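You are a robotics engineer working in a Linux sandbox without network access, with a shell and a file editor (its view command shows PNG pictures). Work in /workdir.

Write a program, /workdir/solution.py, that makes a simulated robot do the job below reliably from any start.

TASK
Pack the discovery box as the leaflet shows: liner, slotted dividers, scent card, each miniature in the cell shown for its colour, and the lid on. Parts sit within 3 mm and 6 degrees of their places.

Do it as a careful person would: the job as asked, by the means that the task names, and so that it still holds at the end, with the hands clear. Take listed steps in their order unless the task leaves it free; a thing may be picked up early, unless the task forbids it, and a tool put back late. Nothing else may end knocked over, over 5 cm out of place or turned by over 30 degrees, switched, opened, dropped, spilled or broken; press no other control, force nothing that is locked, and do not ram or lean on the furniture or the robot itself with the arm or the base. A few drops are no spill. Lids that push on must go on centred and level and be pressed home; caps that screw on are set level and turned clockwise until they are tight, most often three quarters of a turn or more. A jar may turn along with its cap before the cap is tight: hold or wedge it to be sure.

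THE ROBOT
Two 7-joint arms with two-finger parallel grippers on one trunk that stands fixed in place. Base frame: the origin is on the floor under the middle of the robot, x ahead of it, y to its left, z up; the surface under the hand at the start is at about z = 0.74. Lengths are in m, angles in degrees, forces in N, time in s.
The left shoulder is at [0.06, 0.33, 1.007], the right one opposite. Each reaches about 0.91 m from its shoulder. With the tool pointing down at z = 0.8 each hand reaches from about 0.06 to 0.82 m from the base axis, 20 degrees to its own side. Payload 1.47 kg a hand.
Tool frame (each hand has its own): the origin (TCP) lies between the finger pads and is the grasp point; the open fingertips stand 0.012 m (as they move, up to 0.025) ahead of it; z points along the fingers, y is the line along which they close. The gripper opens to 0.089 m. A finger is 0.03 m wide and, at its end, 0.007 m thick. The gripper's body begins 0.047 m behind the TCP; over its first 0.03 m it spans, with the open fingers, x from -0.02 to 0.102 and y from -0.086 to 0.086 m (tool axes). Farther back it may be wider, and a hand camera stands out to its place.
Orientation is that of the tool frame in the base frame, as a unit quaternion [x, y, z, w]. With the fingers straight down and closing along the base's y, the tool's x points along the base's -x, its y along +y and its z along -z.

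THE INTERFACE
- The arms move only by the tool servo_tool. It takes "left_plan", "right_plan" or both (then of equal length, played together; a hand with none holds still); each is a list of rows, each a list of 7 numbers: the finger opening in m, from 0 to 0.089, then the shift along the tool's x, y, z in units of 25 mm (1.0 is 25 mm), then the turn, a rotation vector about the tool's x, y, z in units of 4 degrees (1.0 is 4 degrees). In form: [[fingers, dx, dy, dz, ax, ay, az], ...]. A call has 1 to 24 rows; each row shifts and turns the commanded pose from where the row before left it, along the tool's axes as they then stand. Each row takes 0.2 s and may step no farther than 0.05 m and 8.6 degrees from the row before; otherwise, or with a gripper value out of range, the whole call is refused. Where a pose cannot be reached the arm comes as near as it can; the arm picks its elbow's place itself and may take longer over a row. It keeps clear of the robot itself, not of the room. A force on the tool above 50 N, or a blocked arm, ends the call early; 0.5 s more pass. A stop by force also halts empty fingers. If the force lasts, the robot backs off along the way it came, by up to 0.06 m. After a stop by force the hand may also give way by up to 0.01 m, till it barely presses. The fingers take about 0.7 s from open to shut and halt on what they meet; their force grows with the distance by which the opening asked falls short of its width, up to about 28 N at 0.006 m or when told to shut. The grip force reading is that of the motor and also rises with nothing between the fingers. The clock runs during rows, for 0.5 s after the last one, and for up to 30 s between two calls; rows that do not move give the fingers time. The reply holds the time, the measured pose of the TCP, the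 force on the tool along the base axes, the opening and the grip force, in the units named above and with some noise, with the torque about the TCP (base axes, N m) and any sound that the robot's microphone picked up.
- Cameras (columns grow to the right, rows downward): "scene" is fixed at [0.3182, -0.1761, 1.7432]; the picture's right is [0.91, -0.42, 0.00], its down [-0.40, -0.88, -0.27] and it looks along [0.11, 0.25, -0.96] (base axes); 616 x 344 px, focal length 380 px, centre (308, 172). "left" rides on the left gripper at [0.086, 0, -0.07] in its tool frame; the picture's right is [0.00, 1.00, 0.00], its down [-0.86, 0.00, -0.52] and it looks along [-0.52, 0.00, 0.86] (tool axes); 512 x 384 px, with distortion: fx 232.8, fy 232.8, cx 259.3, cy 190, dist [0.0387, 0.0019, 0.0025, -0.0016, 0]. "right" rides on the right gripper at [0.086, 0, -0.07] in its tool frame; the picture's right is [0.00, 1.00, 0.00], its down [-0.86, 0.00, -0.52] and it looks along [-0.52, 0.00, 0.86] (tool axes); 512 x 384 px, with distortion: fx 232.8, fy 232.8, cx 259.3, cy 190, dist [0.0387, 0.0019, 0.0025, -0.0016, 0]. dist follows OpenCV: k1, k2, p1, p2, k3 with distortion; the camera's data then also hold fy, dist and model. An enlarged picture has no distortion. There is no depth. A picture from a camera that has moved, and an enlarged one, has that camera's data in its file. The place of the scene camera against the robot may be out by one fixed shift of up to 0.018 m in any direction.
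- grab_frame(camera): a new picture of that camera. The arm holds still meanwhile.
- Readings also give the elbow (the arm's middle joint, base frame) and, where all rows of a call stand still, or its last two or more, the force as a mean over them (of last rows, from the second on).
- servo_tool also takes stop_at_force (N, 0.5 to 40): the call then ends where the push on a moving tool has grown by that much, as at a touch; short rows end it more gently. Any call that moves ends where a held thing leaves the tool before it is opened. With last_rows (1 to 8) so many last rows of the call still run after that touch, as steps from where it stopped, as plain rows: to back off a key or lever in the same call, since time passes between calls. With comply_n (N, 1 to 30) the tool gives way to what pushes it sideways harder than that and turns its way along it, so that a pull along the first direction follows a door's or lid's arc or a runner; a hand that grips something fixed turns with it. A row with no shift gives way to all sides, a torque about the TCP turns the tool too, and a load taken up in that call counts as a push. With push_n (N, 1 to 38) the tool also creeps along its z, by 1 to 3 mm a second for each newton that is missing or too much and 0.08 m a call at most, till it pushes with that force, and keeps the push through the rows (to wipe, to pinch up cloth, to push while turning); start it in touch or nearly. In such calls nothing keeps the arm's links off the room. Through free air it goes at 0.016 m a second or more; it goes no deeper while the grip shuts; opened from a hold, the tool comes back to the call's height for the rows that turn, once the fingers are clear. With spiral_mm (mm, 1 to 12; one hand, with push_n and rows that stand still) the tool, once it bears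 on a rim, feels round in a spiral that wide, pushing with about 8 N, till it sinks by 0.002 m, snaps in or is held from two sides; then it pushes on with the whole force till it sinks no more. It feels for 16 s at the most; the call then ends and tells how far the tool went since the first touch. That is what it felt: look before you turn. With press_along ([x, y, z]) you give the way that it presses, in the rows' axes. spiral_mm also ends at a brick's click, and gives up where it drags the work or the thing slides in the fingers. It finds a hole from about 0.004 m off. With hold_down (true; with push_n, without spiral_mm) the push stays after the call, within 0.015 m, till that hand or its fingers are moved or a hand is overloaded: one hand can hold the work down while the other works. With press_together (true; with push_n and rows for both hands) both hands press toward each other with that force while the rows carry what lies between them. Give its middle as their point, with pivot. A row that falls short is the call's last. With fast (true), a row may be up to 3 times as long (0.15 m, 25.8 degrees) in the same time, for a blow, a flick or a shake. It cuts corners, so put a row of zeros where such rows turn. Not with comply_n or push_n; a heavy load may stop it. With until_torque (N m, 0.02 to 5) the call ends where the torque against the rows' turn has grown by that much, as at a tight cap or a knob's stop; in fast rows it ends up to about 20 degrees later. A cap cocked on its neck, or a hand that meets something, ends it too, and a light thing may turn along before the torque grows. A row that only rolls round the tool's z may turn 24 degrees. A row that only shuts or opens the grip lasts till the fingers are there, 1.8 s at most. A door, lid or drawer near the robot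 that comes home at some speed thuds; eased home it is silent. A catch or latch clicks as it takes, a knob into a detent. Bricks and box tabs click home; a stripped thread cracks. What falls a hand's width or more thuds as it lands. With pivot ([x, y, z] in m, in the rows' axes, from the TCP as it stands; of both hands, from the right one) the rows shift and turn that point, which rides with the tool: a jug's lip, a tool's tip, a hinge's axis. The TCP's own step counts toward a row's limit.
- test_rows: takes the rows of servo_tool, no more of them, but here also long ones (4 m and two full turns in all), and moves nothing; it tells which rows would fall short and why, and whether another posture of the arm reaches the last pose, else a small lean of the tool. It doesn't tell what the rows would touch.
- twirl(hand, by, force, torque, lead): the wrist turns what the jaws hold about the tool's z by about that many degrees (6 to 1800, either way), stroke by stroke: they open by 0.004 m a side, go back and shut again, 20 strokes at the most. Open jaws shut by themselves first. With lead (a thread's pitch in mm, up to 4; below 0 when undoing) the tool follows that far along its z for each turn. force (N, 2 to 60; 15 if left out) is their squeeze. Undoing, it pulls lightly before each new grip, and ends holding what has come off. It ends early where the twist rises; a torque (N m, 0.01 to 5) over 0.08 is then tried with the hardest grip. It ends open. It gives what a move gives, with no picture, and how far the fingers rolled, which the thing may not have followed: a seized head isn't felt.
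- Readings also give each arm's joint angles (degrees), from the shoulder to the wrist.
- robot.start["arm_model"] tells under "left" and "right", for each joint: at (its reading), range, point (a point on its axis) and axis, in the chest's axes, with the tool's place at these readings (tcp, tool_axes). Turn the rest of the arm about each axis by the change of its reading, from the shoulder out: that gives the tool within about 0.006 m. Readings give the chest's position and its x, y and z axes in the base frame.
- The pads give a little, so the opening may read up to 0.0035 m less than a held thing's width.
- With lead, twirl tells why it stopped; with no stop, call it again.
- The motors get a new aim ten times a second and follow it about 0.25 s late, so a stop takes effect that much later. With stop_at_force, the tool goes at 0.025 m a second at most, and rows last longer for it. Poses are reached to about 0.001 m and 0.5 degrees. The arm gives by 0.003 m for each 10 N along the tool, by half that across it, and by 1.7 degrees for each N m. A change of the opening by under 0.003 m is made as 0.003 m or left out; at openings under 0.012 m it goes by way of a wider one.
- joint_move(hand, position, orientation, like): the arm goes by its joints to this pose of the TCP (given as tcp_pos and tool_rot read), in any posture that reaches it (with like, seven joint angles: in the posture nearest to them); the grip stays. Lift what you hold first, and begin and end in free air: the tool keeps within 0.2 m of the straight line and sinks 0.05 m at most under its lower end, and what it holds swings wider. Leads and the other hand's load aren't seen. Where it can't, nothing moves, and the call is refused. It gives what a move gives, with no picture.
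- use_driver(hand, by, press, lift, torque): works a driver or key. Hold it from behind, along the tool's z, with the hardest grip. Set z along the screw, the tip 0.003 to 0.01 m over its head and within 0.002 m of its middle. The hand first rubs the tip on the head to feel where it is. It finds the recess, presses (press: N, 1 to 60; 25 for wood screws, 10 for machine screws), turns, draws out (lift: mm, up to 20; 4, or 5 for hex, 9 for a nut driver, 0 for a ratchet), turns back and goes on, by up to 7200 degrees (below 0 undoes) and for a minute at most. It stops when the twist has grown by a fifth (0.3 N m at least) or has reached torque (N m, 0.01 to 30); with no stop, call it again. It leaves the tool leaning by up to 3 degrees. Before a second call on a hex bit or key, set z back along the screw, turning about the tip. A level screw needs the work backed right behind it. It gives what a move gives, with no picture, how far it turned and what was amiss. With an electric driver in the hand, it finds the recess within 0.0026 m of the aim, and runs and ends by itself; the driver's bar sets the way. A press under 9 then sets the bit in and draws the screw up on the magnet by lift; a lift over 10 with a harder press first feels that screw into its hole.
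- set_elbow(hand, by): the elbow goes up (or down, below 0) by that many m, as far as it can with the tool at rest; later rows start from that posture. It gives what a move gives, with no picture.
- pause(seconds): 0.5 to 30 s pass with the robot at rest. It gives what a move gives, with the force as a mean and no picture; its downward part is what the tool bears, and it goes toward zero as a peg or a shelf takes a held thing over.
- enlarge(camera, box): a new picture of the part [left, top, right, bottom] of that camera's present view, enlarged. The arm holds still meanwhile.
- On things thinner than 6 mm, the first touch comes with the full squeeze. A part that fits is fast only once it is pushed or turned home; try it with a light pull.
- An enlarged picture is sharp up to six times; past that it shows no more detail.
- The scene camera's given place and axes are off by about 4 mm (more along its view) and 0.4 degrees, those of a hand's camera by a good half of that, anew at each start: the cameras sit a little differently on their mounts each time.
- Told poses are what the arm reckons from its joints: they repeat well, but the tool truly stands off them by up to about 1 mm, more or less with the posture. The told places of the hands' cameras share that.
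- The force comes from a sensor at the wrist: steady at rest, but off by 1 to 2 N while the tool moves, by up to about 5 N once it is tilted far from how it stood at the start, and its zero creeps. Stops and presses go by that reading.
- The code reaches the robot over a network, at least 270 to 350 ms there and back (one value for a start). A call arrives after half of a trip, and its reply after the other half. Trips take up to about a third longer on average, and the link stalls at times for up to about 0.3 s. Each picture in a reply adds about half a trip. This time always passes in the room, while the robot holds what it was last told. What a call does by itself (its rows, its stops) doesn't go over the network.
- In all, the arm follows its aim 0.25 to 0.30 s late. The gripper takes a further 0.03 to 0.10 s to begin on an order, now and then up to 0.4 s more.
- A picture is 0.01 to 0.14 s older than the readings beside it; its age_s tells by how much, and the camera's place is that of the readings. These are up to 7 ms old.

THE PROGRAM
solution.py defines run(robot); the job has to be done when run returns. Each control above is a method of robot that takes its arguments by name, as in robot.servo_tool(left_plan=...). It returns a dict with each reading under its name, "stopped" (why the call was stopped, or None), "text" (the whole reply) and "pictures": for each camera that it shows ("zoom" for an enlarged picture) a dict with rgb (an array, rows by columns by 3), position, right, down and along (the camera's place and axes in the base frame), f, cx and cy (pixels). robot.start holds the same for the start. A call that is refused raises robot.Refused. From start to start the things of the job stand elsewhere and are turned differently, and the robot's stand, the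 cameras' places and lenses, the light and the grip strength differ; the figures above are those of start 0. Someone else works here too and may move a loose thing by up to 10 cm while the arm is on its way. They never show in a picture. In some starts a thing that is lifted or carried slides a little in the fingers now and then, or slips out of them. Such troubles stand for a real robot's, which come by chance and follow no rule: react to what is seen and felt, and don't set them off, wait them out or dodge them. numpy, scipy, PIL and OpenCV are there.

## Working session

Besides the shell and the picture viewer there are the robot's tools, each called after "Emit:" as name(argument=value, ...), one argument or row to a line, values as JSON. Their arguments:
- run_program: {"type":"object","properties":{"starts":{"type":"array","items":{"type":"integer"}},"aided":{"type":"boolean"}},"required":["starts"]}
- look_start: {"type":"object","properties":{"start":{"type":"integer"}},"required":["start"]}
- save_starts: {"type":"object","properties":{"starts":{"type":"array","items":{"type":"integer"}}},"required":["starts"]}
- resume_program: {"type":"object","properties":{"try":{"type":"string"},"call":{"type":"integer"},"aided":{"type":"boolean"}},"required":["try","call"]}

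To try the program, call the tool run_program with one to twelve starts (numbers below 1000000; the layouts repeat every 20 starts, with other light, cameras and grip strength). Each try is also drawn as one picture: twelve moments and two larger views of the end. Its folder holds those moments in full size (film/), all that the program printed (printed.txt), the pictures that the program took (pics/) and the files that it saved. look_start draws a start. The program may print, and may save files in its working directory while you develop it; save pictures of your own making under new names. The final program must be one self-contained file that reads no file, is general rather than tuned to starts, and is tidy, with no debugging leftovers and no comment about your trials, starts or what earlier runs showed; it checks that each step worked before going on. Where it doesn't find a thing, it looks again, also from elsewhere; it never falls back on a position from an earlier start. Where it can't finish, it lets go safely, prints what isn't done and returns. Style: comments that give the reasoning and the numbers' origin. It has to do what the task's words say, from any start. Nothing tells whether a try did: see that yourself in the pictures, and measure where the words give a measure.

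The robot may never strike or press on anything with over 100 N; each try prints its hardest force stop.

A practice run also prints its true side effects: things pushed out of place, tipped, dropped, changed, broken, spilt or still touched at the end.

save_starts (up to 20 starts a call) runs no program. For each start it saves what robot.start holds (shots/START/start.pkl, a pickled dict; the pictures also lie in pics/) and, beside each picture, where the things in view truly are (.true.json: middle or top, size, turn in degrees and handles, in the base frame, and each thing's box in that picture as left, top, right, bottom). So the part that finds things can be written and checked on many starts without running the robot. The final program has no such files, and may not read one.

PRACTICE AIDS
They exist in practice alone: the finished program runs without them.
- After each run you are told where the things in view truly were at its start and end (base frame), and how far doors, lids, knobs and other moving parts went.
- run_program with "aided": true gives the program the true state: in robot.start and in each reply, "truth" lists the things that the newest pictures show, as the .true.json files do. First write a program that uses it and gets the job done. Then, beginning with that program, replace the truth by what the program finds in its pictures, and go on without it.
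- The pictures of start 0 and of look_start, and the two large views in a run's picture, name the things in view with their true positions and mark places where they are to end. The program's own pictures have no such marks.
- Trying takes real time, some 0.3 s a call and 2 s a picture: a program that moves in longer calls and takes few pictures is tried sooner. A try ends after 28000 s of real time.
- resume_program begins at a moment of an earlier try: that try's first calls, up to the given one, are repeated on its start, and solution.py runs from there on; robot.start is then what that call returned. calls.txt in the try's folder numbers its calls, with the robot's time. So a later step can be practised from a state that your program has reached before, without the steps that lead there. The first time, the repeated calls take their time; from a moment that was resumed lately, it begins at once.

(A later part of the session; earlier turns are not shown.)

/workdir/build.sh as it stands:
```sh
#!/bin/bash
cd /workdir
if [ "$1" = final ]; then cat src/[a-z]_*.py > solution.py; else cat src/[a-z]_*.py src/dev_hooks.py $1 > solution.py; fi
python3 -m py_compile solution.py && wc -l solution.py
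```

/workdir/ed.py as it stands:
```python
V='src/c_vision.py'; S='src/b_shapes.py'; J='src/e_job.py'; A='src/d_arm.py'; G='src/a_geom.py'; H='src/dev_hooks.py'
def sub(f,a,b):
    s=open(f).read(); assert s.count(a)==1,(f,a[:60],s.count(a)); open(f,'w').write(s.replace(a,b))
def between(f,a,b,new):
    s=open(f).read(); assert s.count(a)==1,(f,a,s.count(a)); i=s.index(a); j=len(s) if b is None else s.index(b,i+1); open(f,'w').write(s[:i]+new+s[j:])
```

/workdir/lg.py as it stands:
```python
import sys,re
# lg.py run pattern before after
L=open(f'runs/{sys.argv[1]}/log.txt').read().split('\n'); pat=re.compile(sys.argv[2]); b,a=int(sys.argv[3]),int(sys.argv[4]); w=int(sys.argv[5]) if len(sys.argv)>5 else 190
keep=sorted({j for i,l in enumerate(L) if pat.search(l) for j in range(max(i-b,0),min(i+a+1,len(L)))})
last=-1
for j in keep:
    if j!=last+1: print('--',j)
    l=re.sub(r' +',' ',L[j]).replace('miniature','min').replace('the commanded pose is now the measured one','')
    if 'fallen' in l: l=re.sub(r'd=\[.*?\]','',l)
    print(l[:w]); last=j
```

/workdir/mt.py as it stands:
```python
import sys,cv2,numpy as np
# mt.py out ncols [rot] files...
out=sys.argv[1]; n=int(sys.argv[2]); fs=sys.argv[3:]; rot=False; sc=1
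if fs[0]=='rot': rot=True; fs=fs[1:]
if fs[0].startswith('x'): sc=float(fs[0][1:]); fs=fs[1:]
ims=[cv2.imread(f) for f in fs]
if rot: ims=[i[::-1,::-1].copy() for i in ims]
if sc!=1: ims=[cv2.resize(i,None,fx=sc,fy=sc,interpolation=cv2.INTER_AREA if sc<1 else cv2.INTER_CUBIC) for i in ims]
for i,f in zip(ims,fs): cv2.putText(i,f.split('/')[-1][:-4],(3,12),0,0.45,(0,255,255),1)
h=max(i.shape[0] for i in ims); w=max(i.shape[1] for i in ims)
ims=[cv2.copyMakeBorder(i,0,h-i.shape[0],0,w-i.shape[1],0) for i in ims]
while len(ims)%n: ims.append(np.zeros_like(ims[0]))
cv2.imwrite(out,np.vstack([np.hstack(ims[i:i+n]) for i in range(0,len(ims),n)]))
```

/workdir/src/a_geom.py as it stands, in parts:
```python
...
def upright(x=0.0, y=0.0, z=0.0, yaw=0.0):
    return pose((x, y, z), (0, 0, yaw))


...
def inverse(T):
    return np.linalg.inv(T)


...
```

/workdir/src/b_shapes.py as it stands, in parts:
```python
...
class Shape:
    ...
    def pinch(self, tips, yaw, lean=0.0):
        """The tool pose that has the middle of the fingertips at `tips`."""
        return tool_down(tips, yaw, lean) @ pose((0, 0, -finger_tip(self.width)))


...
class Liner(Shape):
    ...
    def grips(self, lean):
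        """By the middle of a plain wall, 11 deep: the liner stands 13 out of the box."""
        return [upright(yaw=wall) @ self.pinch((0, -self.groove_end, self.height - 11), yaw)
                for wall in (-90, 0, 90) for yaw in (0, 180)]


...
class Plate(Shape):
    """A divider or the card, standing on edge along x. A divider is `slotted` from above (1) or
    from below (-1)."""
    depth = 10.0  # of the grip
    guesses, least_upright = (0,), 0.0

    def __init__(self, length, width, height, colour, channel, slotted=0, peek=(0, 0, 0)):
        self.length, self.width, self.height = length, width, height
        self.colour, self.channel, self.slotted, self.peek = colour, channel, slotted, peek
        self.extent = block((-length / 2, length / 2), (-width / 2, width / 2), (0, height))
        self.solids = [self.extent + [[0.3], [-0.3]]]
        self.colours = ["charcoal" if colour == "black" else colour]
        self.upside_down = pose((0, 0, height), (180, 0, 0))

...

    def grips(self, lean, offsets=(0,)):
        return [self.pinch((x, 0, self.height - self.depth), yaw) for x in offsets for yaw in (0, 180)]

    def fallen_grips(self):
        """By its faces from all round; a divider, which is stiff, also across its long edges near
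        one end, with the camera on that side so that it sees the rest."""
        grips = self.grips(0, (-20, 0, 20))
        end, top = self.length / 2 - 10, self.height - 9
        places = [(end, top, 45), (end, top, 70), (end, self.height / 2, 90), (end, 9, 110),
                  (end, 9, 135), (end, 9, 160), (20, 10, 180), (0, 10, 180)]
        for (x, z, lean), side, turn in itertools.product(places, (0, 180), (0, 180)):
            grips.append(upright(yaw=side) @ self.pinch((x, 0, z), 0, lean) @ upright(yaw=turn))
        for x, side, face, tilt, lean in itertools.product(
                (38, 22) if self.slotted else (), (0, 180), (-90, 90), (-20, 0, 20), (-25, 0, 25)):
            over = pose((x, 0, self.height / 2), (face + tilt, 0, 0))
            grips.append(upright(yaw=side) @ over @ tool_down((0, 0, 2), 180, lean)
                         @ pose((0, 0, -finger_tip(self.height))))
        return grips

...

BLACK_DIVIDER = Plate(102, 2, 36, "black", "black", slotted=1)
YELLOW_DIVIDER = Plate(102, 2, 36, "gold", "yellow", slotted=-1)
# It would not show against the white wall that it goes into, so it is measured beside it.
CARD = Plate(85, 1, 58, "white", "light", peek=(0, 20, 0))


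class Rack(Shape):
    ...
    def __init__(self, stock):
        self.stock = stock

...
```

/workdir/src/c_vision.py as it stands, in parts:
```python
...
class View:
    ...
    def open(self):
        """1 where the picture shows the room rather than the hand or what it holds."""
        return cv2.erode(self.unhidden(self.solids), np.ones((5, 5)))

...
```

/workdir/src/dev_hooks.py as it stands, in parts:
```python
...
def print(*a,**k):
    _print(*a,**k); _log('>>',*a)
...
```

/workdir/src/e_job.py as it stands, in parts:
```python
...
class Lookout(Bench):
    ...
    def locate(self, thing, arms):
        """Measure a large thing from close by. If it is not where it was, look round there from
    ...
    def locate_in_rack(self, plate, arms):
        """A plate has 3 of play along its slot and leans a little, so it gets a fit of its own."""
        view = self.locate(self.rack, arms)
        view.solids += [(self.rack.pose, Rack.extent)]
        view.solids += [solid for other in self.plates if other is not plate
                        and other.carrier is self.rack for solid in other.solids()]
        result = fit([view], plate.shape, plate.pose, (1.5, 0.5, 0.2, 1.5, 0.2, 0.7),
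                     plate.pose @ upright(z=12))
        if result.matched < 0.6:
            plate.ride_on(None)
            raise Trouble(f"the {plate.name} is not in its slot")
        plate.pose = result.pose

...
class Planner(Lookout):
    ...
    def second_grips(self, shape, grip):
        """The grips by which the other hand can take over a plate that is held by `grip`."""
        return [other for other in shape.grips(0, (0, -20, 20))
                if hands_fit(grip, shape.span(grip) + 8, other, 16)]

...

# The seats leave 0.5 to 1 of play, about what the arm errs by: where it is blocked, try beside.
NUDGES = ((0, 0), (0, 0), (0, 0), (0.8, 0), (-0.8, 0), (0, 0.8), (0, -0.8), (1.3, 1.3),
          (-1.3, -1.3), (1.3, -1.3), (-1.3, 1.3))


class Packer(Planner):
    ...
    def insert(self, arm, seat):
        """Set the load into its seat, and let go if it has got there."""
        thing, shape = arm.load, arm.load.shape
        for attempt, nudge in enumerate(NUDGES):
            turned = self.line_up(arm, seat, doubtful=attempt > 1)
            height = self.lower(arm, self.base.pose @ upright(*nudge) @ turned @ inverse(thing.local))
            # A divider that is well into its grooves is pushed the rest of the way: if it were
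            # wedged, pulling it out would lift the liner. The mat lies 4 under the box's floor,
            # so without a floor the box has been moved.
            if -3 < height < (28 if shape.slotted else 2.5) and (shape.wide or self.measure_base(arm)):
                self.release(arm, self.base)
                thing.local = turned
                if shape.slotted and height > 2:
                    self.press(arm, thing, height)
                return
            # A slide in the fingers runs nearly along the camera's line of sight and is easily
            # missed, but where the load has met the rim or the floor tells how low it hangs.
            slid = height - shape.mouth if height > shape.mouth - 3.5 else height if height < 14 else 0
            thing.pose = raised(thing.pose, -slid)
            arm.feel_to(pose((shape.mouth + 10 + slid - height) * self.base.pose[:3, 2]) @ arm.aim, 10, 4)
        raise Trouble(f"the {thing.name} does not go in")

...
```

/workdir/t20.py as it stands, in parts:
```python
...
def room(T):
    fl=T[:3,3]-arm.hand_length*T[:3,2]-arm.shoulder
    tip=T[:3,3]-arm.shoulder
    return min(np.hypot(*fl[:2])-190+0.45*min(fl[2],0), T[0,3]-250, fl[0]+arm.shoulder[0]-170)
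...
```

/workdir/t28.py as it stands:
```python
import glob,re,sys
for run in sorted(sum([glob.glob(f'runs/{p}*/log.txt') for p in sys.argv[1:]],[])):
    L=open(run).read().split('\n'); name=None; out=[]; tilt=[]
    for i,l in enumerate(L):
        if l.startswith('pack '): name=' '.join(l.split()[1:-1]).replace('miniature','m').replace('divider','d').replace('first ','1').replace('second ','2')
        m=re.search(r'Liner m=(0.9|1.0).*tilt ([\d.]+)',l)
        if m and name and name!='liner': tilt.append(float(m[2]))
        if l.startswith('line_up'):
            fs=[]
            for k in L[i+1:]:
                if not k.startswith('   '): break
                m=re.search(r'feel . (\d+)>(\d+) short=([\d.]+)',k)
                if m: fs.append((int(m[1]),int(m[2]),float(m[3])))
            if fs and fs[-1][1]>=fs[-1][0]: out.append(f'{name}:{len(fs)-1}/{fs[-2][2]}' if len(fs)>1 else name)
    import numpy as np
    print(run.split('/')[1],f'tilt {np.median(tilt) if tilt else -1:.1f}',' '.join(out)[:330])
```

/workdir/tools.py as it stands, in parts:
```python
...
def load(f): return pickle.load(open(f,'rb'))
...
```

```bash
cd /workdir; python3 t28.py 025; python3 lg.py 025_start413 "SLIDE first yellow" 5 9 140 | head -70
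```

```text
025_start407 tilt 1.0 liner:4/9.4 2yellow d:1/5.5
025_start413 tilt 0.2 liner:4/10.2
025_start415 tilt 0.3 yellow m:1/4.0 yellow m:1/4.8 yellow m:1/4.7 yellow m:1/5.3 yellow m:1/4.4 yellow m:1/6.1
025_start416 tilt 1.3 scent card:4/9.7
025_start418 tilt 1.1 1black d:1/6.2 1yellow d:1/10.4 1yellow d:1/5.4
025_start419 tilt 1.0 2black d:1/9.2 orange m:2/31.2
-- 97
locate rack c137
 spot Rack 1.16 [375.2 269.8 740.0 yaw -99.6 tilt 0.0]
 fit022 Rack m=0.99 n=281 [374.9 267.7 742.1 yaw -99.5 tilt 0.3] d=[2.05, -0.05, 1.11, 0.19, -0.23, 0.15] 
 fit023 Plate m=0.99 n=92 [374.5 268.0 754.1 yaw -99.4 tilt 0.5] d=[-0.09, -0.25, -0.06, -0.64, 0.02, 0.1] 
 plan left span 2 tool [374.9 268.1 804.5 yaw 80.6 tilt 0.5] effort 0.3 place None 0s
SLIDE first yellow divider 5.3
pick left first yellow divider c139 j=[-28, -24, 37, 147, 17, 54, -3] [401.4 267.6 905.4 yaw -179.8 tilt 0.4]
 feel l 835>810 short=0.0 err=[-0.5, -0.6, 0.5] dF=[0.0, 0.1, 0.0] gap=10.9 c142
>> Trouble: the fingers missed the first yellow divider.
locate rack c145
 spot Rack 1.03 [374.9 269.7 740.0 yaw -99.5 tilt 0.0]
 fit024 Rack m=0.79 n=287 [374.8 267.6 743.1 yaw -99.5 tilt 0.3] d=[2.16, 0.26, 2.14, -0.2, -0.23, -0.07] 
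 fit025 Plate m=0.83 n=98 [374.9 266.9 760.3 yaw -99.2 tilt 6.0] d=[0.82, 1.63, -0.14, -5.11, 0.03, 0.22] 
 plan left span 2 tool [380.1 266.2 810.5 yaw 80.8 tilt 6.0] effort 0.3 place None 0s
SLIDE first yellow divider 4.7
pick left first yellow divider c147 j=[-24, -23, 34, 146, 15, 54, -2] [403.2 267.0 905.0 yaw -180.0 tilt 0.1]
 feel l 835>815 short=0.0 err=[-0.4, 0.0, -0.6] dF=[-0.2, -0.1, -0.3] gap=11.2 c150
>> Trouble: the fingers missed the first yellow divider.
locate rack c153
 spot Rack 1.10 [374.8 269.6 740.0 yaw -99.5 tilt 0.0]
 fit026 Rack m=0.81 n=349 [373.3 268.5 736.3 yaw -99.4 tilt 0.4] d=[1.25, -1.31, -4.75, 0.08, -0.43, 0.09] 
 fit027 Plate m=0.93 n=160 [373.2 268.0 758.0 yaw -99.3 tilt 6.6] d=[-0.03, 0.08, -0.07, -0.9, 0.03, -0.11] 
 plan left span 2 tool [378.9 267.4 808.2 yaw 80.7 tilt 6.6] effort 0.3 place None 0s
SLIDE first yellow divider 5.0
pick left first yellow divider c156 j=[-25, -23, 34, 146, 16, 54, -2] [402.9 267.8 905.7 yaw -180.0 tilt 0.3]
 feel l 835>813 short=0.0 err=[0.1, -0.1, -0.1] dF=[-0.1, -0.2, 0.2] gap=10.9 c159
>> Trouble: the fingers missed the first yellow divider.
locate rack c162
 spot Rack 1.08 [373.3 264.5 740.0 yaw -99.4 tilt 0.0]
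 fit028 Rack m=0.60 n=349 [374.9 267.8 743.6 yaw -99.6 tilt 0.1] d=[-3.49, 1.08, 2.65, -0.1, 0.06, -0.17] 
>> The rack is not where it was; looking for it.
 spot Rack 0.67 [402.3 261.5 740.0 yaw 80.0 tilt 0.0]
 spot Rack 0.64 [404.3 263.5 740.0 yaw 80.0 tilt 0.0]
```

```bash
cd /workdir && for s in 416 418 419 407 413 415; do echo "== $s"; grep "SLIDE\|>> T\|STOP" runs/025_start$s/log.txt | sed 's/Trouble: the //; s/miniature/m/; s/divider/d/; s/SLIDE/S/' | cut -c1-60 | tr '\n' ';' | cut -c1-900; echo; done; python3 lg.py 025_start415 "pack yellow" 0 42 130 | grep -v "spot\|joint"
```

```text
== 416
S second black d 5.1;S first yellow d 4.9;S second yellow d 5.8;>> fingers missed the second yellow d.;S scent card 4.6;S orange m 5.7;S teal m 4.3;>> The white m is not as it was; looking for it.;S lid 5.8;>> The box is packed and closed.;

== 418
S first black d 3.5;S first yellow d 4.3;S second yellow d 5.7;>> fingers missed the second yellow d.;   STOP c207 stopped in row 8 (left hand): the held thing le;>> scent card slipped out of the fingers.;

== 419
>> first black d slipped out of the fingers.;S first black d 3.3;S second black d 5.2;S second yellow d 5.4;   STOP c159 stopped in row 24 (left hand): the held thing l;>> second yellow d slipped out of the fingers.;S second yellow d 5.1;>> fingers missed the second yellow d.;S second yellow d 4.9;>> fingers missed the second yellow d.;>> The pink m is not as it was; looking for it.;S white m 5.0;S lid 5.7;>> The box is packed and closed.;

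== 407
S liner 4.6;S first black d 4.4;S green m 3.7;S teal m 4.8;>> The pink m is not as it was; looking for it.;>> The box is packed and closed.;

== 413
S liner 4.8;>> fingers missed the liner.;S liner 4.0;S first yellow d 5.3;>> fingers missed the first yellow d.;S first yellow d 4.7;>> fingers missed the first yellow d.;S first yellow d 5.0;>> fingers missed the first yellow d.;>> The rack is not where it was; looking for it.;>> The rack is not where it was; looking for it.;>> The rack is not where it was; looking for it.;>> The rack is not where it was; looking for it.;>> The rack is not where it was; looking for it.;

== 415
S second black d 4.6;S pink m 5.5;>> fingers missed the pink m.;S lid 3.3;>> The box is packed and closed.;

-- 165
pack yellow min c231
locate_min yellow min c231
 fit041 Miniature m=0.97 n=90 [573.1 -291.8 740.7 yaw 62.8 tilt 0.3] d=[1.09, -2.43, -0.3, -0.28, 0.2, 2.78] 
 plan right span 15.2 tool [573.0 -291.4 809.6 yaw 152.8 tilt 0.3] effort 0.0 place None 0s
pick right yellow min c233 j=[-19, 17, 25, 112, -9, 53, 10] [581.9 -296.4 877.1 yaw -179.8 tilt 0.3]
 feel r 835>810 short=0.0 err=[0.7, -0.2, 0.9] dF=[-0.2, 0.1, -0.2] gap=24.3 c235
 feel r 810>830 short=0.0 err=[0.2, -0.2, 0.4] dF=[-0.1, 0.0, -1.9] gap=14.7 c237
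line_up right c237 j=[-17, 20, 22, 117, -11, 45, 40] [573.2 -291.6 830.0 yaw 152.7 tilt 0.4]
 fit042 Liner m=0.89 n=105 [534.9 -144.5 747.5 yaw -21.3 tilt 0.6] d=[0.3, 0.32, 0.08, -0.23, -0.12, 0.34] 
 fit043 Miniature m=0.98 n=81 [577.1 -126.3 812.0 yaw 158.4 tilt 0.4] d=[-0.3, -0.26, -0.45, -0.0, 0.02, 0.05] 
 feel r 867>850 short=4.0 err=[0.4, 0.0, 4.0] dF=[-0.1, -0.1, -0.2] gap=14.7 c246
 feel r 854>864 short=0.0 err=[-0.4, 0.3, 0.5] dF=[0.0, 0.0, 0.0] gap=14.7 c247
line_up right c247 j=[-11, 28, 38, 103, -22, 56, -32] [578.4 -123.3 864.8 yaw -111.4 tilt 0.8]
 fit044 Liner m=0.88 n=106 [535.3 -144.0 747.4 yaw -21.2 tilt 0.7] d=[0.13, 0.56, -0.14, -0.03, -0.22, 0.08] 
 fit045 Miniature m=0.97 n=78 [577.7 -125.2 810.8 yaw 158.3 tilt 1.1] d=[0.88, 0.12, 1.82, -0.02, -0.51, 0.22] 
 feel r 866>850 short=4.8 err=[0.9, -0.6, 4.8] dF=[-0.1, -0.5, 0.9] gap=14.7 c255
 feel r 855>865 short=0.0 err=[-1.0, 0.6, -0.7] dF=[0.1, 0.6, -1.1] gap=14.7 c256
line_up right c256 j=[-12, 28, 38, 104, -21, 55, -34] [577.8 -123.8 864.2 yaw -110.9 tilt 0.3]
 fit046 Liner m=0.88 n=104 [535.2 -144.1 747.6 yaw -21.2 tilt 0.8] d=[0.03, -0.1, 0.28, -0.07, -0.07, 0.06] 
 fit047 Miniature m=0.97 n=78 [576.9 -125.0 810.9 yaw 158.9 tilt 1.1] d=[-0.08, 0.02, 0.64, -0.01, -0.15, 0.05] 
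 fit048 Miniature m=0.97 n=78 [576.9 -125.0 810.8 yaw 158.9 tilt 1.0] d=[-0.22, 0.02, 0.78, -0.02, -0.03, 0.01] 
 fit049 Miniature m=0.97 n=78 [576.9 -125.1 810.3 yaw 159.1 tilt 0.5] d=[-0.72, 0.05, 1.26, -0.02, 0.51, -0.11] 
 feel r 866>850 short=4.7 err=[-0.3, -0.1, 4.7] dF=[-0.2, -0.6, -0.1] gap=14.7 c266
 feel r 855>865 short=0.0 err=[-0.3, -0.1, -0.1] dF=[0.1, 0.3, -0.1] gap=14.7 c267
line_up right c267 j=[-10, 27, 36, 104, -20, 55, -34] [577.2 -123.7 864.5 yaw -111.2 tilt 0.5]
 fit050 Liner m=0.87 n=106 [535.4 -144.1 747.8 yaw -21.2 tilt 0.9] d=[0.1, 0.04, 0.17, 0.0, -0.07, 0.03] 
 fit051 Miniature m=0.98 n=81 [577.3 -125.8 811.1 yaw 158.9 tilt 1.4] d=[0.04, -0.17, 1.08, -0.02, -0.44, 0.01] 
 fit052 Miniature m=0.98 n=81 [577.2 -125.8 810.9 yaw 158.9 tilt 1.4] d=[-0.07, -0.18, 1.22, -0.03, -0.39, 0.01] 
 fit053 Miniature m=0.98 n=81 [577.2 -125.9 810.5 yaw 159.0 tilt 1.0] d=[-0.46, -0.17, 1.6, -0.03, 0.0, -0.03] 
 feel r 866>850 short=5.3 err=[0.5, -0.3, 5.3] dF=[-0.2, -0.2, 1.1] gap=14.7 c277
 feel r 855>865 short=0.0 err=[-0.5, 0.6, 0.3] dF=[0.3, -0.1, -1.0] gap=14.7 c278
line_up right c278 j=[-9, 27, 35, 104, -19, 54, -35] [578.7 -123.6 865.6 yaw -110.8 tilt 0.4]
 fit054 Liner m=0.90 n=105 [535.6 -144.1 747.7 yaw -21.1 tilt 1.0] d=[0.18, 0.11, -0.08, 0.01, -0.17, 0.07] 
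 fit055 Miniature m=0.98 n=81 [577.9 -124.7 811.2 yaw 158.8 tilt 0.9] d=[0.02, 0.02, 0.84, -0.02, -0.15, 0.15] 
 fit056 Miniature m=0.98 n=81 [577.9 -124.7 811.1 yaw 158.8 tilt 0.8] d=[-0.14, 0.03, 1.0, -0.04, -0.04, 0.1] 
 fit057 Miniature m=0.97 n=80 [577.9 -124.8 810.4 yaw 159.0 tilt 0.5] d=[-0.82, 0.06, 1.63, -0.03, 0.69, -0.06] 
 feel r 867>850 short=4.4 err=[-0.0, -0.7, 4.4] dF=[-0.1, -0.4, 0.6] gap=14.7 c288
 feel r 855>865 short=0.0 err=[-0.1, 0.4, 0.3] dF=[0.0, 0.3, -0.7] gap=14.7 c289
line_up right c289 j=[-8, 26, 34, 105, -18, 54, -35] [576.9 -123.2 865.0 yaw -110.9 tilt 0.6]
 fit058 Liner m=0.88 n=105 [535.5 -144.1 747.8 yaw -21.1 tilt 1.0] d=[-0.1, -0.01, 0.09, -0.02, -0.08, 0.01] 
 fit059 Miniature m=0.98 n=81 [578.1 -124.3 810.7 yaw 159.4 tilt 1.0] d=[0.56, -0.03, 1.23, -0.01, -0.09, -0.2] 
 fit060 Miniature m=0.98 n=81 [578.1 -124.3 810.6 yaw 159.5 tilt 1.0] d=[0.46, -0.02, 1.36, -0.02, -0.02, -0.26] 
```

```bash
cd /workdir && python3 - <<'E'
import pickle,numpy as np,glob
for n in range(42,66):
    f=glob.glob(f'runs/025_start415/fits/{n:03d}_*.pkl')[0]; d=pickle.load(open(f,'rb')); T=d['result']
    if 'Min' in f: mid=T[:3,3]+28*T[:3,2]; t=[t for t in d['truth'] if t['name']=='yellow miniature']
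    else: mid=T[:3,3]+20*T[:3,2]+2.9*T[:3,1]; t=[t for t in d['truth'] if 'liner' in t['name']]
    if t and n%1==0: print(n,f[-9:-4],(mid-1000*np.array(t[0]['centre'])).round(1),t[0]['yaw'],t[0]['tilt'],end=' | ')
E
grep "mount" runs/025_start415/log.txt; python3 mt.py v/a.png 3 runs/025_start415/fits/042_Liner.jpg runs/025_start415/fits/043_Miniature.jpg runs/025_start415/fits/050_Liner.jpg
```

```text
42 Liner [0.  0.4 1.5] -21.0 0 | 43 ature [-0.  -1.1  1. ] 159.0 1 | 44 Liner [0.3 0.9 1.3] -21.0 0 | 45 ature [-0.2 -0.6  1.8] 159.0 1 | 46 Liner [0.2 0.8 1.6] -21.0 0 | 47 ature [-0.1 -0.5  1.9] 159.0 1 | 48 ature [ 84.9 -85.6  -8.2] 159.0 1 | 49 ature [ 84.8 -85.9  -8.7] 159.0 1 | 50 Liner [ 0.3 -0.2  1.8] -21.0 0 | 51 ature [-0.6 -0.1  2. ] 159.0 1 | 52 ature [ 85.4 -85.2  -8.1] 159.0 1 | 53 ature [ 85.3 -85.4  -8.5] 159.0 1 | 54 Liner [ 0.5 -0.1  1.7] -21.0 0 | 55 ature [-0.2 -0.2  2.2] 159.0 0 | 56 ature [ 84.8 -86.3  -8. ] 159.0 1 | 57 ature [ 84.6 -86.7  -8.6] 159.0 1 | 58 Liner [ 0.3 -0.1  1.8] -21.0 0 | 59 ature [-0.1 -0.8  1.7] 160.0 0 | 60 ature [ 84.9 -85.9  -8.4] 160.0 0 | 61 ature [ 84.9 -86.2  -8.8] 160.0 0 | 62 Liner [0.4 0.2 1.9] -21.0 0 | 63 ature [-0.1 -0.3  2.3] 159.0 1 | 64 ature [ 84.9 -86.3  -7.8] 159.0 1 | 65 ature [ 84.9 -86.5  -8.1] 159.0 1 |    mount 5 ([-0.58, 0.85, 0.89], '[346.4 -285.5 740.8 yaw 148.5 tilt 0.0]')
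   mount 5 ([-1.19, 1.93, 0.13], '[694.9 237.4 740.8 yaw 94.7 tilt 0.0]')
```

View /workdir/v/a.png

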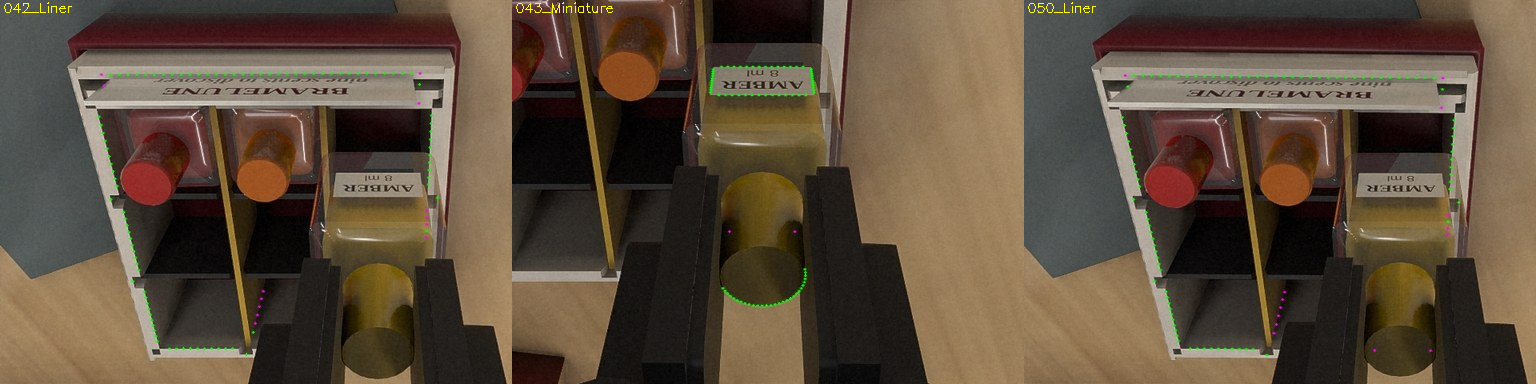

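```bash
cd /workdir && for f in runs/01[0-9]_*/log.txt runs/02*/log.txt; do python3 - $f <<'E'
import sys,re
L=open(sys.argv[1]).read().split('\n'); out=[]
for i,l in enumerate(L):
    if 'slipped' in l and l.startswith('>> T') and not any('DROP' in k for k in L[max(i-3,0):i]):
        st=[k for k in L[max(i-2,0):i] if 'STOP' in k]
        out.append(l[16:].replace(' slipped out of the fingers.','').replace('miniature','m').replace('divider','d')+('*' if st else ''))
n=sum(l.startswith('pick') for l in L)
if n>3: print(sys.argv[1][5:17],n,out,end='; ')
E
done; echo; sed -n '/^class Miniature/,/^class Lid/p' src/b_shapes.py | grep -n -A14 "def grips\|^class"; grep -n -A5 "def finger_tip" src/*.py
```

```text
012_start106 11 []; 013_start120 8 ['orange m*']; 013_start122 19 []; 013_start126 17 []; 014_start140 22 ['second yellow d*']; 014_start141 22 []; 014_start142 9 []; 014_start152 34 ['yellow m*', 'teal m*']; 016_start203 16 []; 016_start204 4 ['first yellow d*']; 016_start207 17 []; 016_start208 16 []; 016_start209 17 []; 016_start211 17 []; 017_start305 6 []; 017_start314 4 []; 017_start316 6 []; 023_start310 11 []; 023_start313 19 []; 023_start314 16 []; 023_start316 4 ['second black d']; 023_start318 7 []; 023_start319 17 ['first yellow d']; 025_start407 16 []; 025_start413 7 []; 025_start415 17 []; 025_start416 17 []; 025_start418 7 ['scent card*']; 025_start419 20 ['first black d', 'second yellow d*']; 
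1:class Miniature(Shape):
2-    """A clear glass block with a coloured core, a label on each side and a round cap."""
3-    half, middle, height, width, cap_top = 14.5, 18.0, 56.0, 15.2, 7.1
4-    extent = block((-14.5, 14.5), (-14.5, 14.5), (0, 56))
5-    solids = [block((-9, 9), (-9, 9), (3, 30)), block((-4.9, 4.9), (-4.9, 4.9), (33, 55.5))]
6-    bulk = [block((-14.5, 14.5), (-14.5, 14.5), (0, 36)), block((-7.6, 7.6), (-7.6, 7.6), (36, 56))]
7-    # (0 for its colour or 1 for white, normal, corners) of the cap, the core's ends and sides,
8-    # and the labels
9-    faces = [(0, None, np.array([(7.5 * np.cos(a), 7.5 * np.sin(a), z)
10-                                 for a in np.arange(8) * np.pi / 4 for z in (38, 56)]))]
11-    faces += [(0, s * Z, corners_of(block((-11, 11), (-11, 11), (z, z)))) for s, z in ((1, 34), (-1, 4))]
12-    faces += [(layer, apply(upright(yaw=yaw), Y), apply(upright(yaw=yaw), corners_of(side)))
13-              for yaw in range(0, 360, 90)
14-              for layer, side in ((0, block((-11, 11), (12, 12), (4, 33))),
15-                                  (1, block((-10, 10), (14.7, 14.7), (12.5, 23.5))))]
--
53:    def grips(self, lean):
54-        """By the cap, 12 deep. Leaning fingers move up and along, so that the lower corner of
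55-        their 30 wide tips still clears the liner's top at 40."""
56-        slope = np.sin(np.radians(lean))
57-        return [self.pinch((0, 0, 44 + 4 * slope), yaw, lean) @ pose((12 * slope, 0, 0))
58-                for yaw in range(0, 360, 15)]
59-
60-    def fallen_grips(self):
61-        """Across the glass from all round, across the cap, or from end to end. When it lies, the
62-        lower corner of the fingertips stays 5 or more over what it lies on."""
63-        grips = []
64-        for yaw, lean in itertools.product(range(0, 360, 90), (0, 30, 55, 90, 125, -35, -65, -90, -145)):
65-            past_axis = np.sign(lean) * max(7.5 - 15 * abs(np.cos(np.radians(lean))), -3)
66-            grips.append(upright(yaw=yaw) @ self.pinch((-past_axis, 0, self.middle - 1), 0, lean))
67-        for yaw, lean in itertools.product(range(0, 360, 45), (-90, 90)):
--
78:class Lid(Shape):
src/a_geom.py:52:def finger_tip(gap):
src/a_geom.py-53-    """How far the fingertips stand ahead of the TCP; the fingers swing on links."""
src/a_geom.py-54-    return np.interp(gap, (0, 20, 50, 89), (24.4, 25.1, 22.5, 12))
src/a_geom.py-55-
src/a_geom.py-56-
src/a_geom.py-57-def raised(T, height):
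```

```bash
cd /workdir && cat > /tmp/e3.py <<'E'
from ed import *
sub(S,'''    from below (-1)."""
    depth = 10.0  # of the grip
''','''    from below (-1). The fingers reach `depth` down it; their pads begin 5 from the tips."""
''')
sub(S,'''    def __init__(self, length, width, height, colour, channel, slotted=0, peek=(0, 0, 0)):
        self.length, self.width, self.height = length, width, height
''','''    def __init__(self, length, width, height, depth, colour, channel, slotted=0, peek=(0, 0, 0)):
        self.length, self.width, self.height, self.depth = length, width, height, depth
''')
sub(S,'''    def grips(self, lean, offsets=(0,)):
        return [self.pinch((x, 0, self.height - self.depth), yaw) for x in offsets for yaw in (0, 180)]
''','''    def grips(self, lean):
        return [self.pinch((0, 0, self.height - self.depth), yaw) for yaw in (0, 180)]

    def top_grips(self):
        """Shallower ones along its upper edge, for where there is less room."""
        return [self.pinch((x, 0, self.height - 12), yaw) for x in (0, -20, 20) for yaw in (0, 180)]
''')
sub(S,"grips = self.grips(0, (-20, 0, 20))","grips = self.grips(0) + self.top_grips()")
sub(J,"shape.grips(0, (0, -20, 20))","shape.top_grips()")
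sub(S,'''BLACK_DIVIDER = Plate(102, 2, 36, "black", "black", slotted=1)
YELLOW_DIVIDER = Plate(102, 2, 36, "gold", "yellow", slotted=-1)
# It would not show against the white wall that it goes into, so it is measured beside it.
CARD = Plate(85, 1, 58, "white", "light", peek=(0, 20, 0))
''','''# A divider stands 26 out of the rack, and the card 18 out of its pocket.
BLACK_DIVIDER = Plate(102, 2, 36, 21, "black", "black", slotted=1)
YELLOW_DIVIDER = Plate(102, 2, 36, 17, "gold", "yellow", slotted=-1)
# It would not show against the white wall that it goes into, so it is measured beside it.
CARD = Plate(85, 1, 58, 17, "white", "light", peek=(0, 20, 0))
''')
sub(S,'''a plain wall, 11 deep: the liner stands 13 out of the box."""''','''a plain wall, as deep as it goes: the liner stands 13 out of the box."""''')
sub(S,"self.height - 11), yaw)","self.height - 12.5), yaw)")
sub(S,"By the cap, 12 deep.","By the cap, 14 deep.")
sub(S,"44 + 4 * slope","42 + 6 * slope ** 0.5")
sub(J,'''# The seats leave 0.5 to 1 of play, about what the arm errs by: where it is blocked, try beside.
NUDGES = ((0, 0), (0, 0), (0, 0), (0.8, 0), (-0.8, 0), (0, 0.8), (0, -0.8), (1.3, 1.3),
          (-1.3, -1.3), (1.3, -1.3), (-1.3, 1.3))''','''# The seats leave 0.5 to 1 of play, about what the arm errs by: where it is blocked, try beside.
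# The camera is least sure along the tool's x, so that way comes first.
NUDGES = ((0, 0), (0, 0), (-0.8, 0), (0.8, 0), (0, 0.8), (0, -0.8), (-1.6, 0), (1.6, 0),
          (1.2, 1.2), (-1.2, -1.2), (1.2, -1.2), (-1.2, 1.2))''')
sub(J,"self.base.pose @ upright(*nudge) @ turned @ inverse(thing.local))","self.base.pose @ turned @ inverse(thing.local) @ upright(*nudge))")
sub(J,'''        view = self.locate(self.rack, arms)
''','''        plate.local = self.slots[plate]
        view = self.locate(self.rack, arms)
''')
E
python3 /tmp/e3.py; grep -n "leans" src/b_shapes.py; ./build.sh; python3 t5.py 2>&1 | tail -22 | cut -c1-200
```

```text
63:    leans = (0,)
306:    leans = (0, 10, 20, 33, 48)
399:    """A board of 420 x 300 that leans back by 30 degrees; the origin is under its lower edge."""
2261 solution.py
0 [] l0:0.1 l0:0.5 l0:0.2 l0:0.2 l0:0.2 l0:0.2 | l0:0.1 l0:0.9 l0:0.9 r0:0.0 r10:0.1 l0:0.3 r0:0.0 l0:0.0 l0:1.2 | l0:0.2 | lying l0:0.2>(442,52,90) r35:0.8>(674,-88,0) 12s 1s 4s
1 [] l0:0.0 l0:0.9 l0:0.2 l0:0.1 l0:0.1 l0:0.1 | r0:0.1 r0:0.0 l0:0.0 r0:0.1 l0:0.0 r0:0.3 l0:0.2 r0:0.0 r0:0.1 | r0:0.1 | lying r55:0.1>(414,-150,0) r35:0.1>(540,-246,0) 14s 1s 3s
2 [] l0:0.3 l0:1.3 l0:0.3 l0:0.2 l0:0.2 l0:0.2 | r48:0.9>(556,-24,0) l0:1.3 l0:0.1 r10:0.1 l0:0.6 r10:0.0 r0:0.1>(556,-24,0) l0:0.5 r0:0.0>(556,-24,0) | l0:0.1 | lying XX r35:4.0>(556,-24,0) 12s 7s 2s
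3 [] l0:0.2 l0:1.0 l0:0.2 r0:0.6 l0:0.2 l0:0.2 | r0:0.0 r0:0.3 r0:0.1 r0:0.5 r0:0.0 r10:0.2 r0:0.1 r0:0.1 r0:0.0 | r0:0.1 | lying r0:0.0>(585,89,90) r45:0.5>(719,75,90) 13s 1s 2s
4 [] l0:0.4 l0:0.1 l0:0.1 l0:0.1 l0:0.1 l0:0.1 | r0:0.1 r0:0.0 r0:0.1 r0:0.0 r0:0.0 r20:0.2>(516,-72,0) l0:0.1 r0:0.1 r0:0.0 | r0:0.0 | lying r0:0.1>(498,-72,90) r0:0.0>(538,-110,90) 12s 3s 2s
5 [] l0:0.1 l0:0.5 l0:0.4 l0:0.2 l0:0.2 l0:0.2 | r0:0.1 r0:0.0 l0:0.1 l0:0.5 r0:0.0 r0:0.1 l0:0.0 r0:0.0 r0:0.0 | r0:0.2 | lying r35:0.3>(658,-102,0) r35:2.2>(594,-192,0) 11s 1s 3s
6 [] l0:0.3 l0:1.1 l0:0.2 l0:0.2 l0:0.2 l0:0.2 | r0:0.1 r10:0.2 r0:0.1 r0:0.1 r48:0.2>(548,-328,0) l0:0.0 r0:0.1 l0:0.0 l0:0.1 | r0:0.0 | lying r25:0.0>(721,-175,90) r55:0.3>(420,-338,0) 12s 2s 2s
7 [] l0:0.0 l0:1.5 l0:0.5 l0:0.2 l0:0.2 l0:0.2 | l0:0.0 l0:0.1 l0:0.2 r0:1.1 r0:0.0 r0:0.0 l0:0.0 l0:0.2 l10:0.1 | r0:0.1 | lying l0:0.6>(607,225,90) l0:0.1>(517,323,90) 12s 1s 3s
8 [] l0:0.2 l0:1.1 l0:0.1 l0:0.1 l0:0.1 l0:0.1 | r0:0.1 r0:0.1 l0:0.6 l0:0.1 r0:0.1 r0:0.0 l0:0.0 r0:0.0 r0:0.0 | r0:0.1 | lying r0:0.1>(414,4,90) l45:0.6>(521,115,90) 13s 1s 2s
9 [] l0:0.1 l0:1.1 l0:0.1 l0:0.1 l0:0.1 l0:0.2 | l0:0.1 r10:0.0 r10:0.1 l0:0.7 r0:0.0 r10:0.0 l0:0.0 r0:0.1 r0:0.1 | r0:0.1 | lying l0:0.1>(398,28,90) r35:0.5>(630,-224,0) 12s 1s 3s
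10 [] l0:0.1 l0:0.4 l0:0.1 l0:0.1 l0:0.1 l0:0.1 | r0:0.1 r20:0.3>(580,-212,0) r0:0.2 r0:0.1 r0:0.0 r10:0.4 r0:0.1 r0:0.2 r10:0.2 | r0:0.1 | lying r0:0.1>(567,-199,90) r45:7.2>(656,22,90) 13s 3s 1s
11 [] l0:0.0 l0:0.7 l0:0.1 l0:0.1 l0:0.1 l0:0.1 | r0:0.1 r0:0.2 r0:0.0 r0:0.1 r0:1.0 r0:0.0 r0:0.3 r0:0.1 r0:0.1 | r0:0.3 | lying r55:1.1>(506,-104,0) r0:0.2>(592,-62,90) 13s 1s 3s
12 [] l0:0.0 l0:0.6 l0:0.3 l0:0.1 l0:0.1 l0:0.1 | r0:0.0>(454,2,0) r0:0.1>(454,2,0) r0:0.0>(454,2,0) r10:0.3>(454,2,0) l10:1.1 l10:0.8 l10:0.3 r0:0.1>(454,2,0) r0:0.1>(454,2,0) | l0:0.7 | lying r55:3.
13 [] l0:0.1 l0:0.4 l0:0.3 l0:0.3 l0:0.3 l0:0.3 | r0:0.0 r0:0.1 r0:0.1 l0:0.1 r0:0.0 r0:0.0 l0:0.0 r0:0.1 r0:0.0 | r0:0.1 | lying r55:1.2>(314,-10,0) r35:0.1>(632,-60,0) 13s 1s 3s
14 [] l0:0.1 l0:0.5 l0:0.5 l0:0.2 l0:0.2 l0:0.2 | r0:0.1 r0:0.0 l0:0.0 r0:0.0 r0:0.4 r0:0.2 l0:0.2 r0:0.1 r0:0.1 | r0:0.1 | lying r0:0.2>(411,-251,90) r55:0.6>(404,-196,0) 13s 1s 3s
15 [] l0:2.1 l0:0.2 l0:0.2 l0:0.2 l0:0.2 l0:0.2 | r0:0.2 r0:0.0 r0:0.0 r0:0.0 r0:0.1 r0:0.1 r0:0.0 r0:0.3 r0:0.4 | r0:0.1 | lying l35:0.2>(580,56,0) r35:0.1>(418,-396,0) 12s 1s 3s
16 [] l0:0.2 l0:0.1 l0:0.1 l0:0.1 l0:0.1 l0:0.1 | r0:0.1 r0:0.1 l0:0.1 r0:0.1 r0:0.1 r0:0.1 r0:0.1 r10:0.2 r0:0.0 | r0:0.0 | lying r0:0.1>(681,-215,90) r55:0.0>(580,-226,0) 13s 1s 2s
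17 [] l0:0.5 l0:0.3 l0:0.3 l0:0.2 l0:0.2 l0:0.2 | r0:0.1 l0:0.3 l0:0.2 l0:0.3 r0:0.0 r0:0.0 r0:0.1 r0:0.2 r0:0.0 | r0:0.0 | lying r35:0.2>(668,-134,0) l45:0.0>(358,28,90) 13s 1s 2s
18 [] l0:0.2 l0:0.1 l0:0.1 l0:0.1 l0:0.1 l0:0.1 | r0:0.1 r0:0.2 r0:0.0 r0:0.0 r0:0.0 r0:0.1 r0:0.0 r0:0.0 r0:0.1 | r0:0.2 | lying r0:0.1>(554,-12,90) r55:4.1>(346,-148,0) 13s 1s 3s
19 [] l0:0.0 l0:0.2 l0:0.2 l0:0.2 l0:0.2 l0:0.2 | l0:0.4 r0:0.1 r0:0.0 r0:0.1 r0:0.0 r0:0.2 l0:0.1 r0:0.0 l0:0.1 | r0:0.1 | lying r35:2.7>(508,-12,0) r35:0.2>(610,16,0) 13s 1s 3s
```

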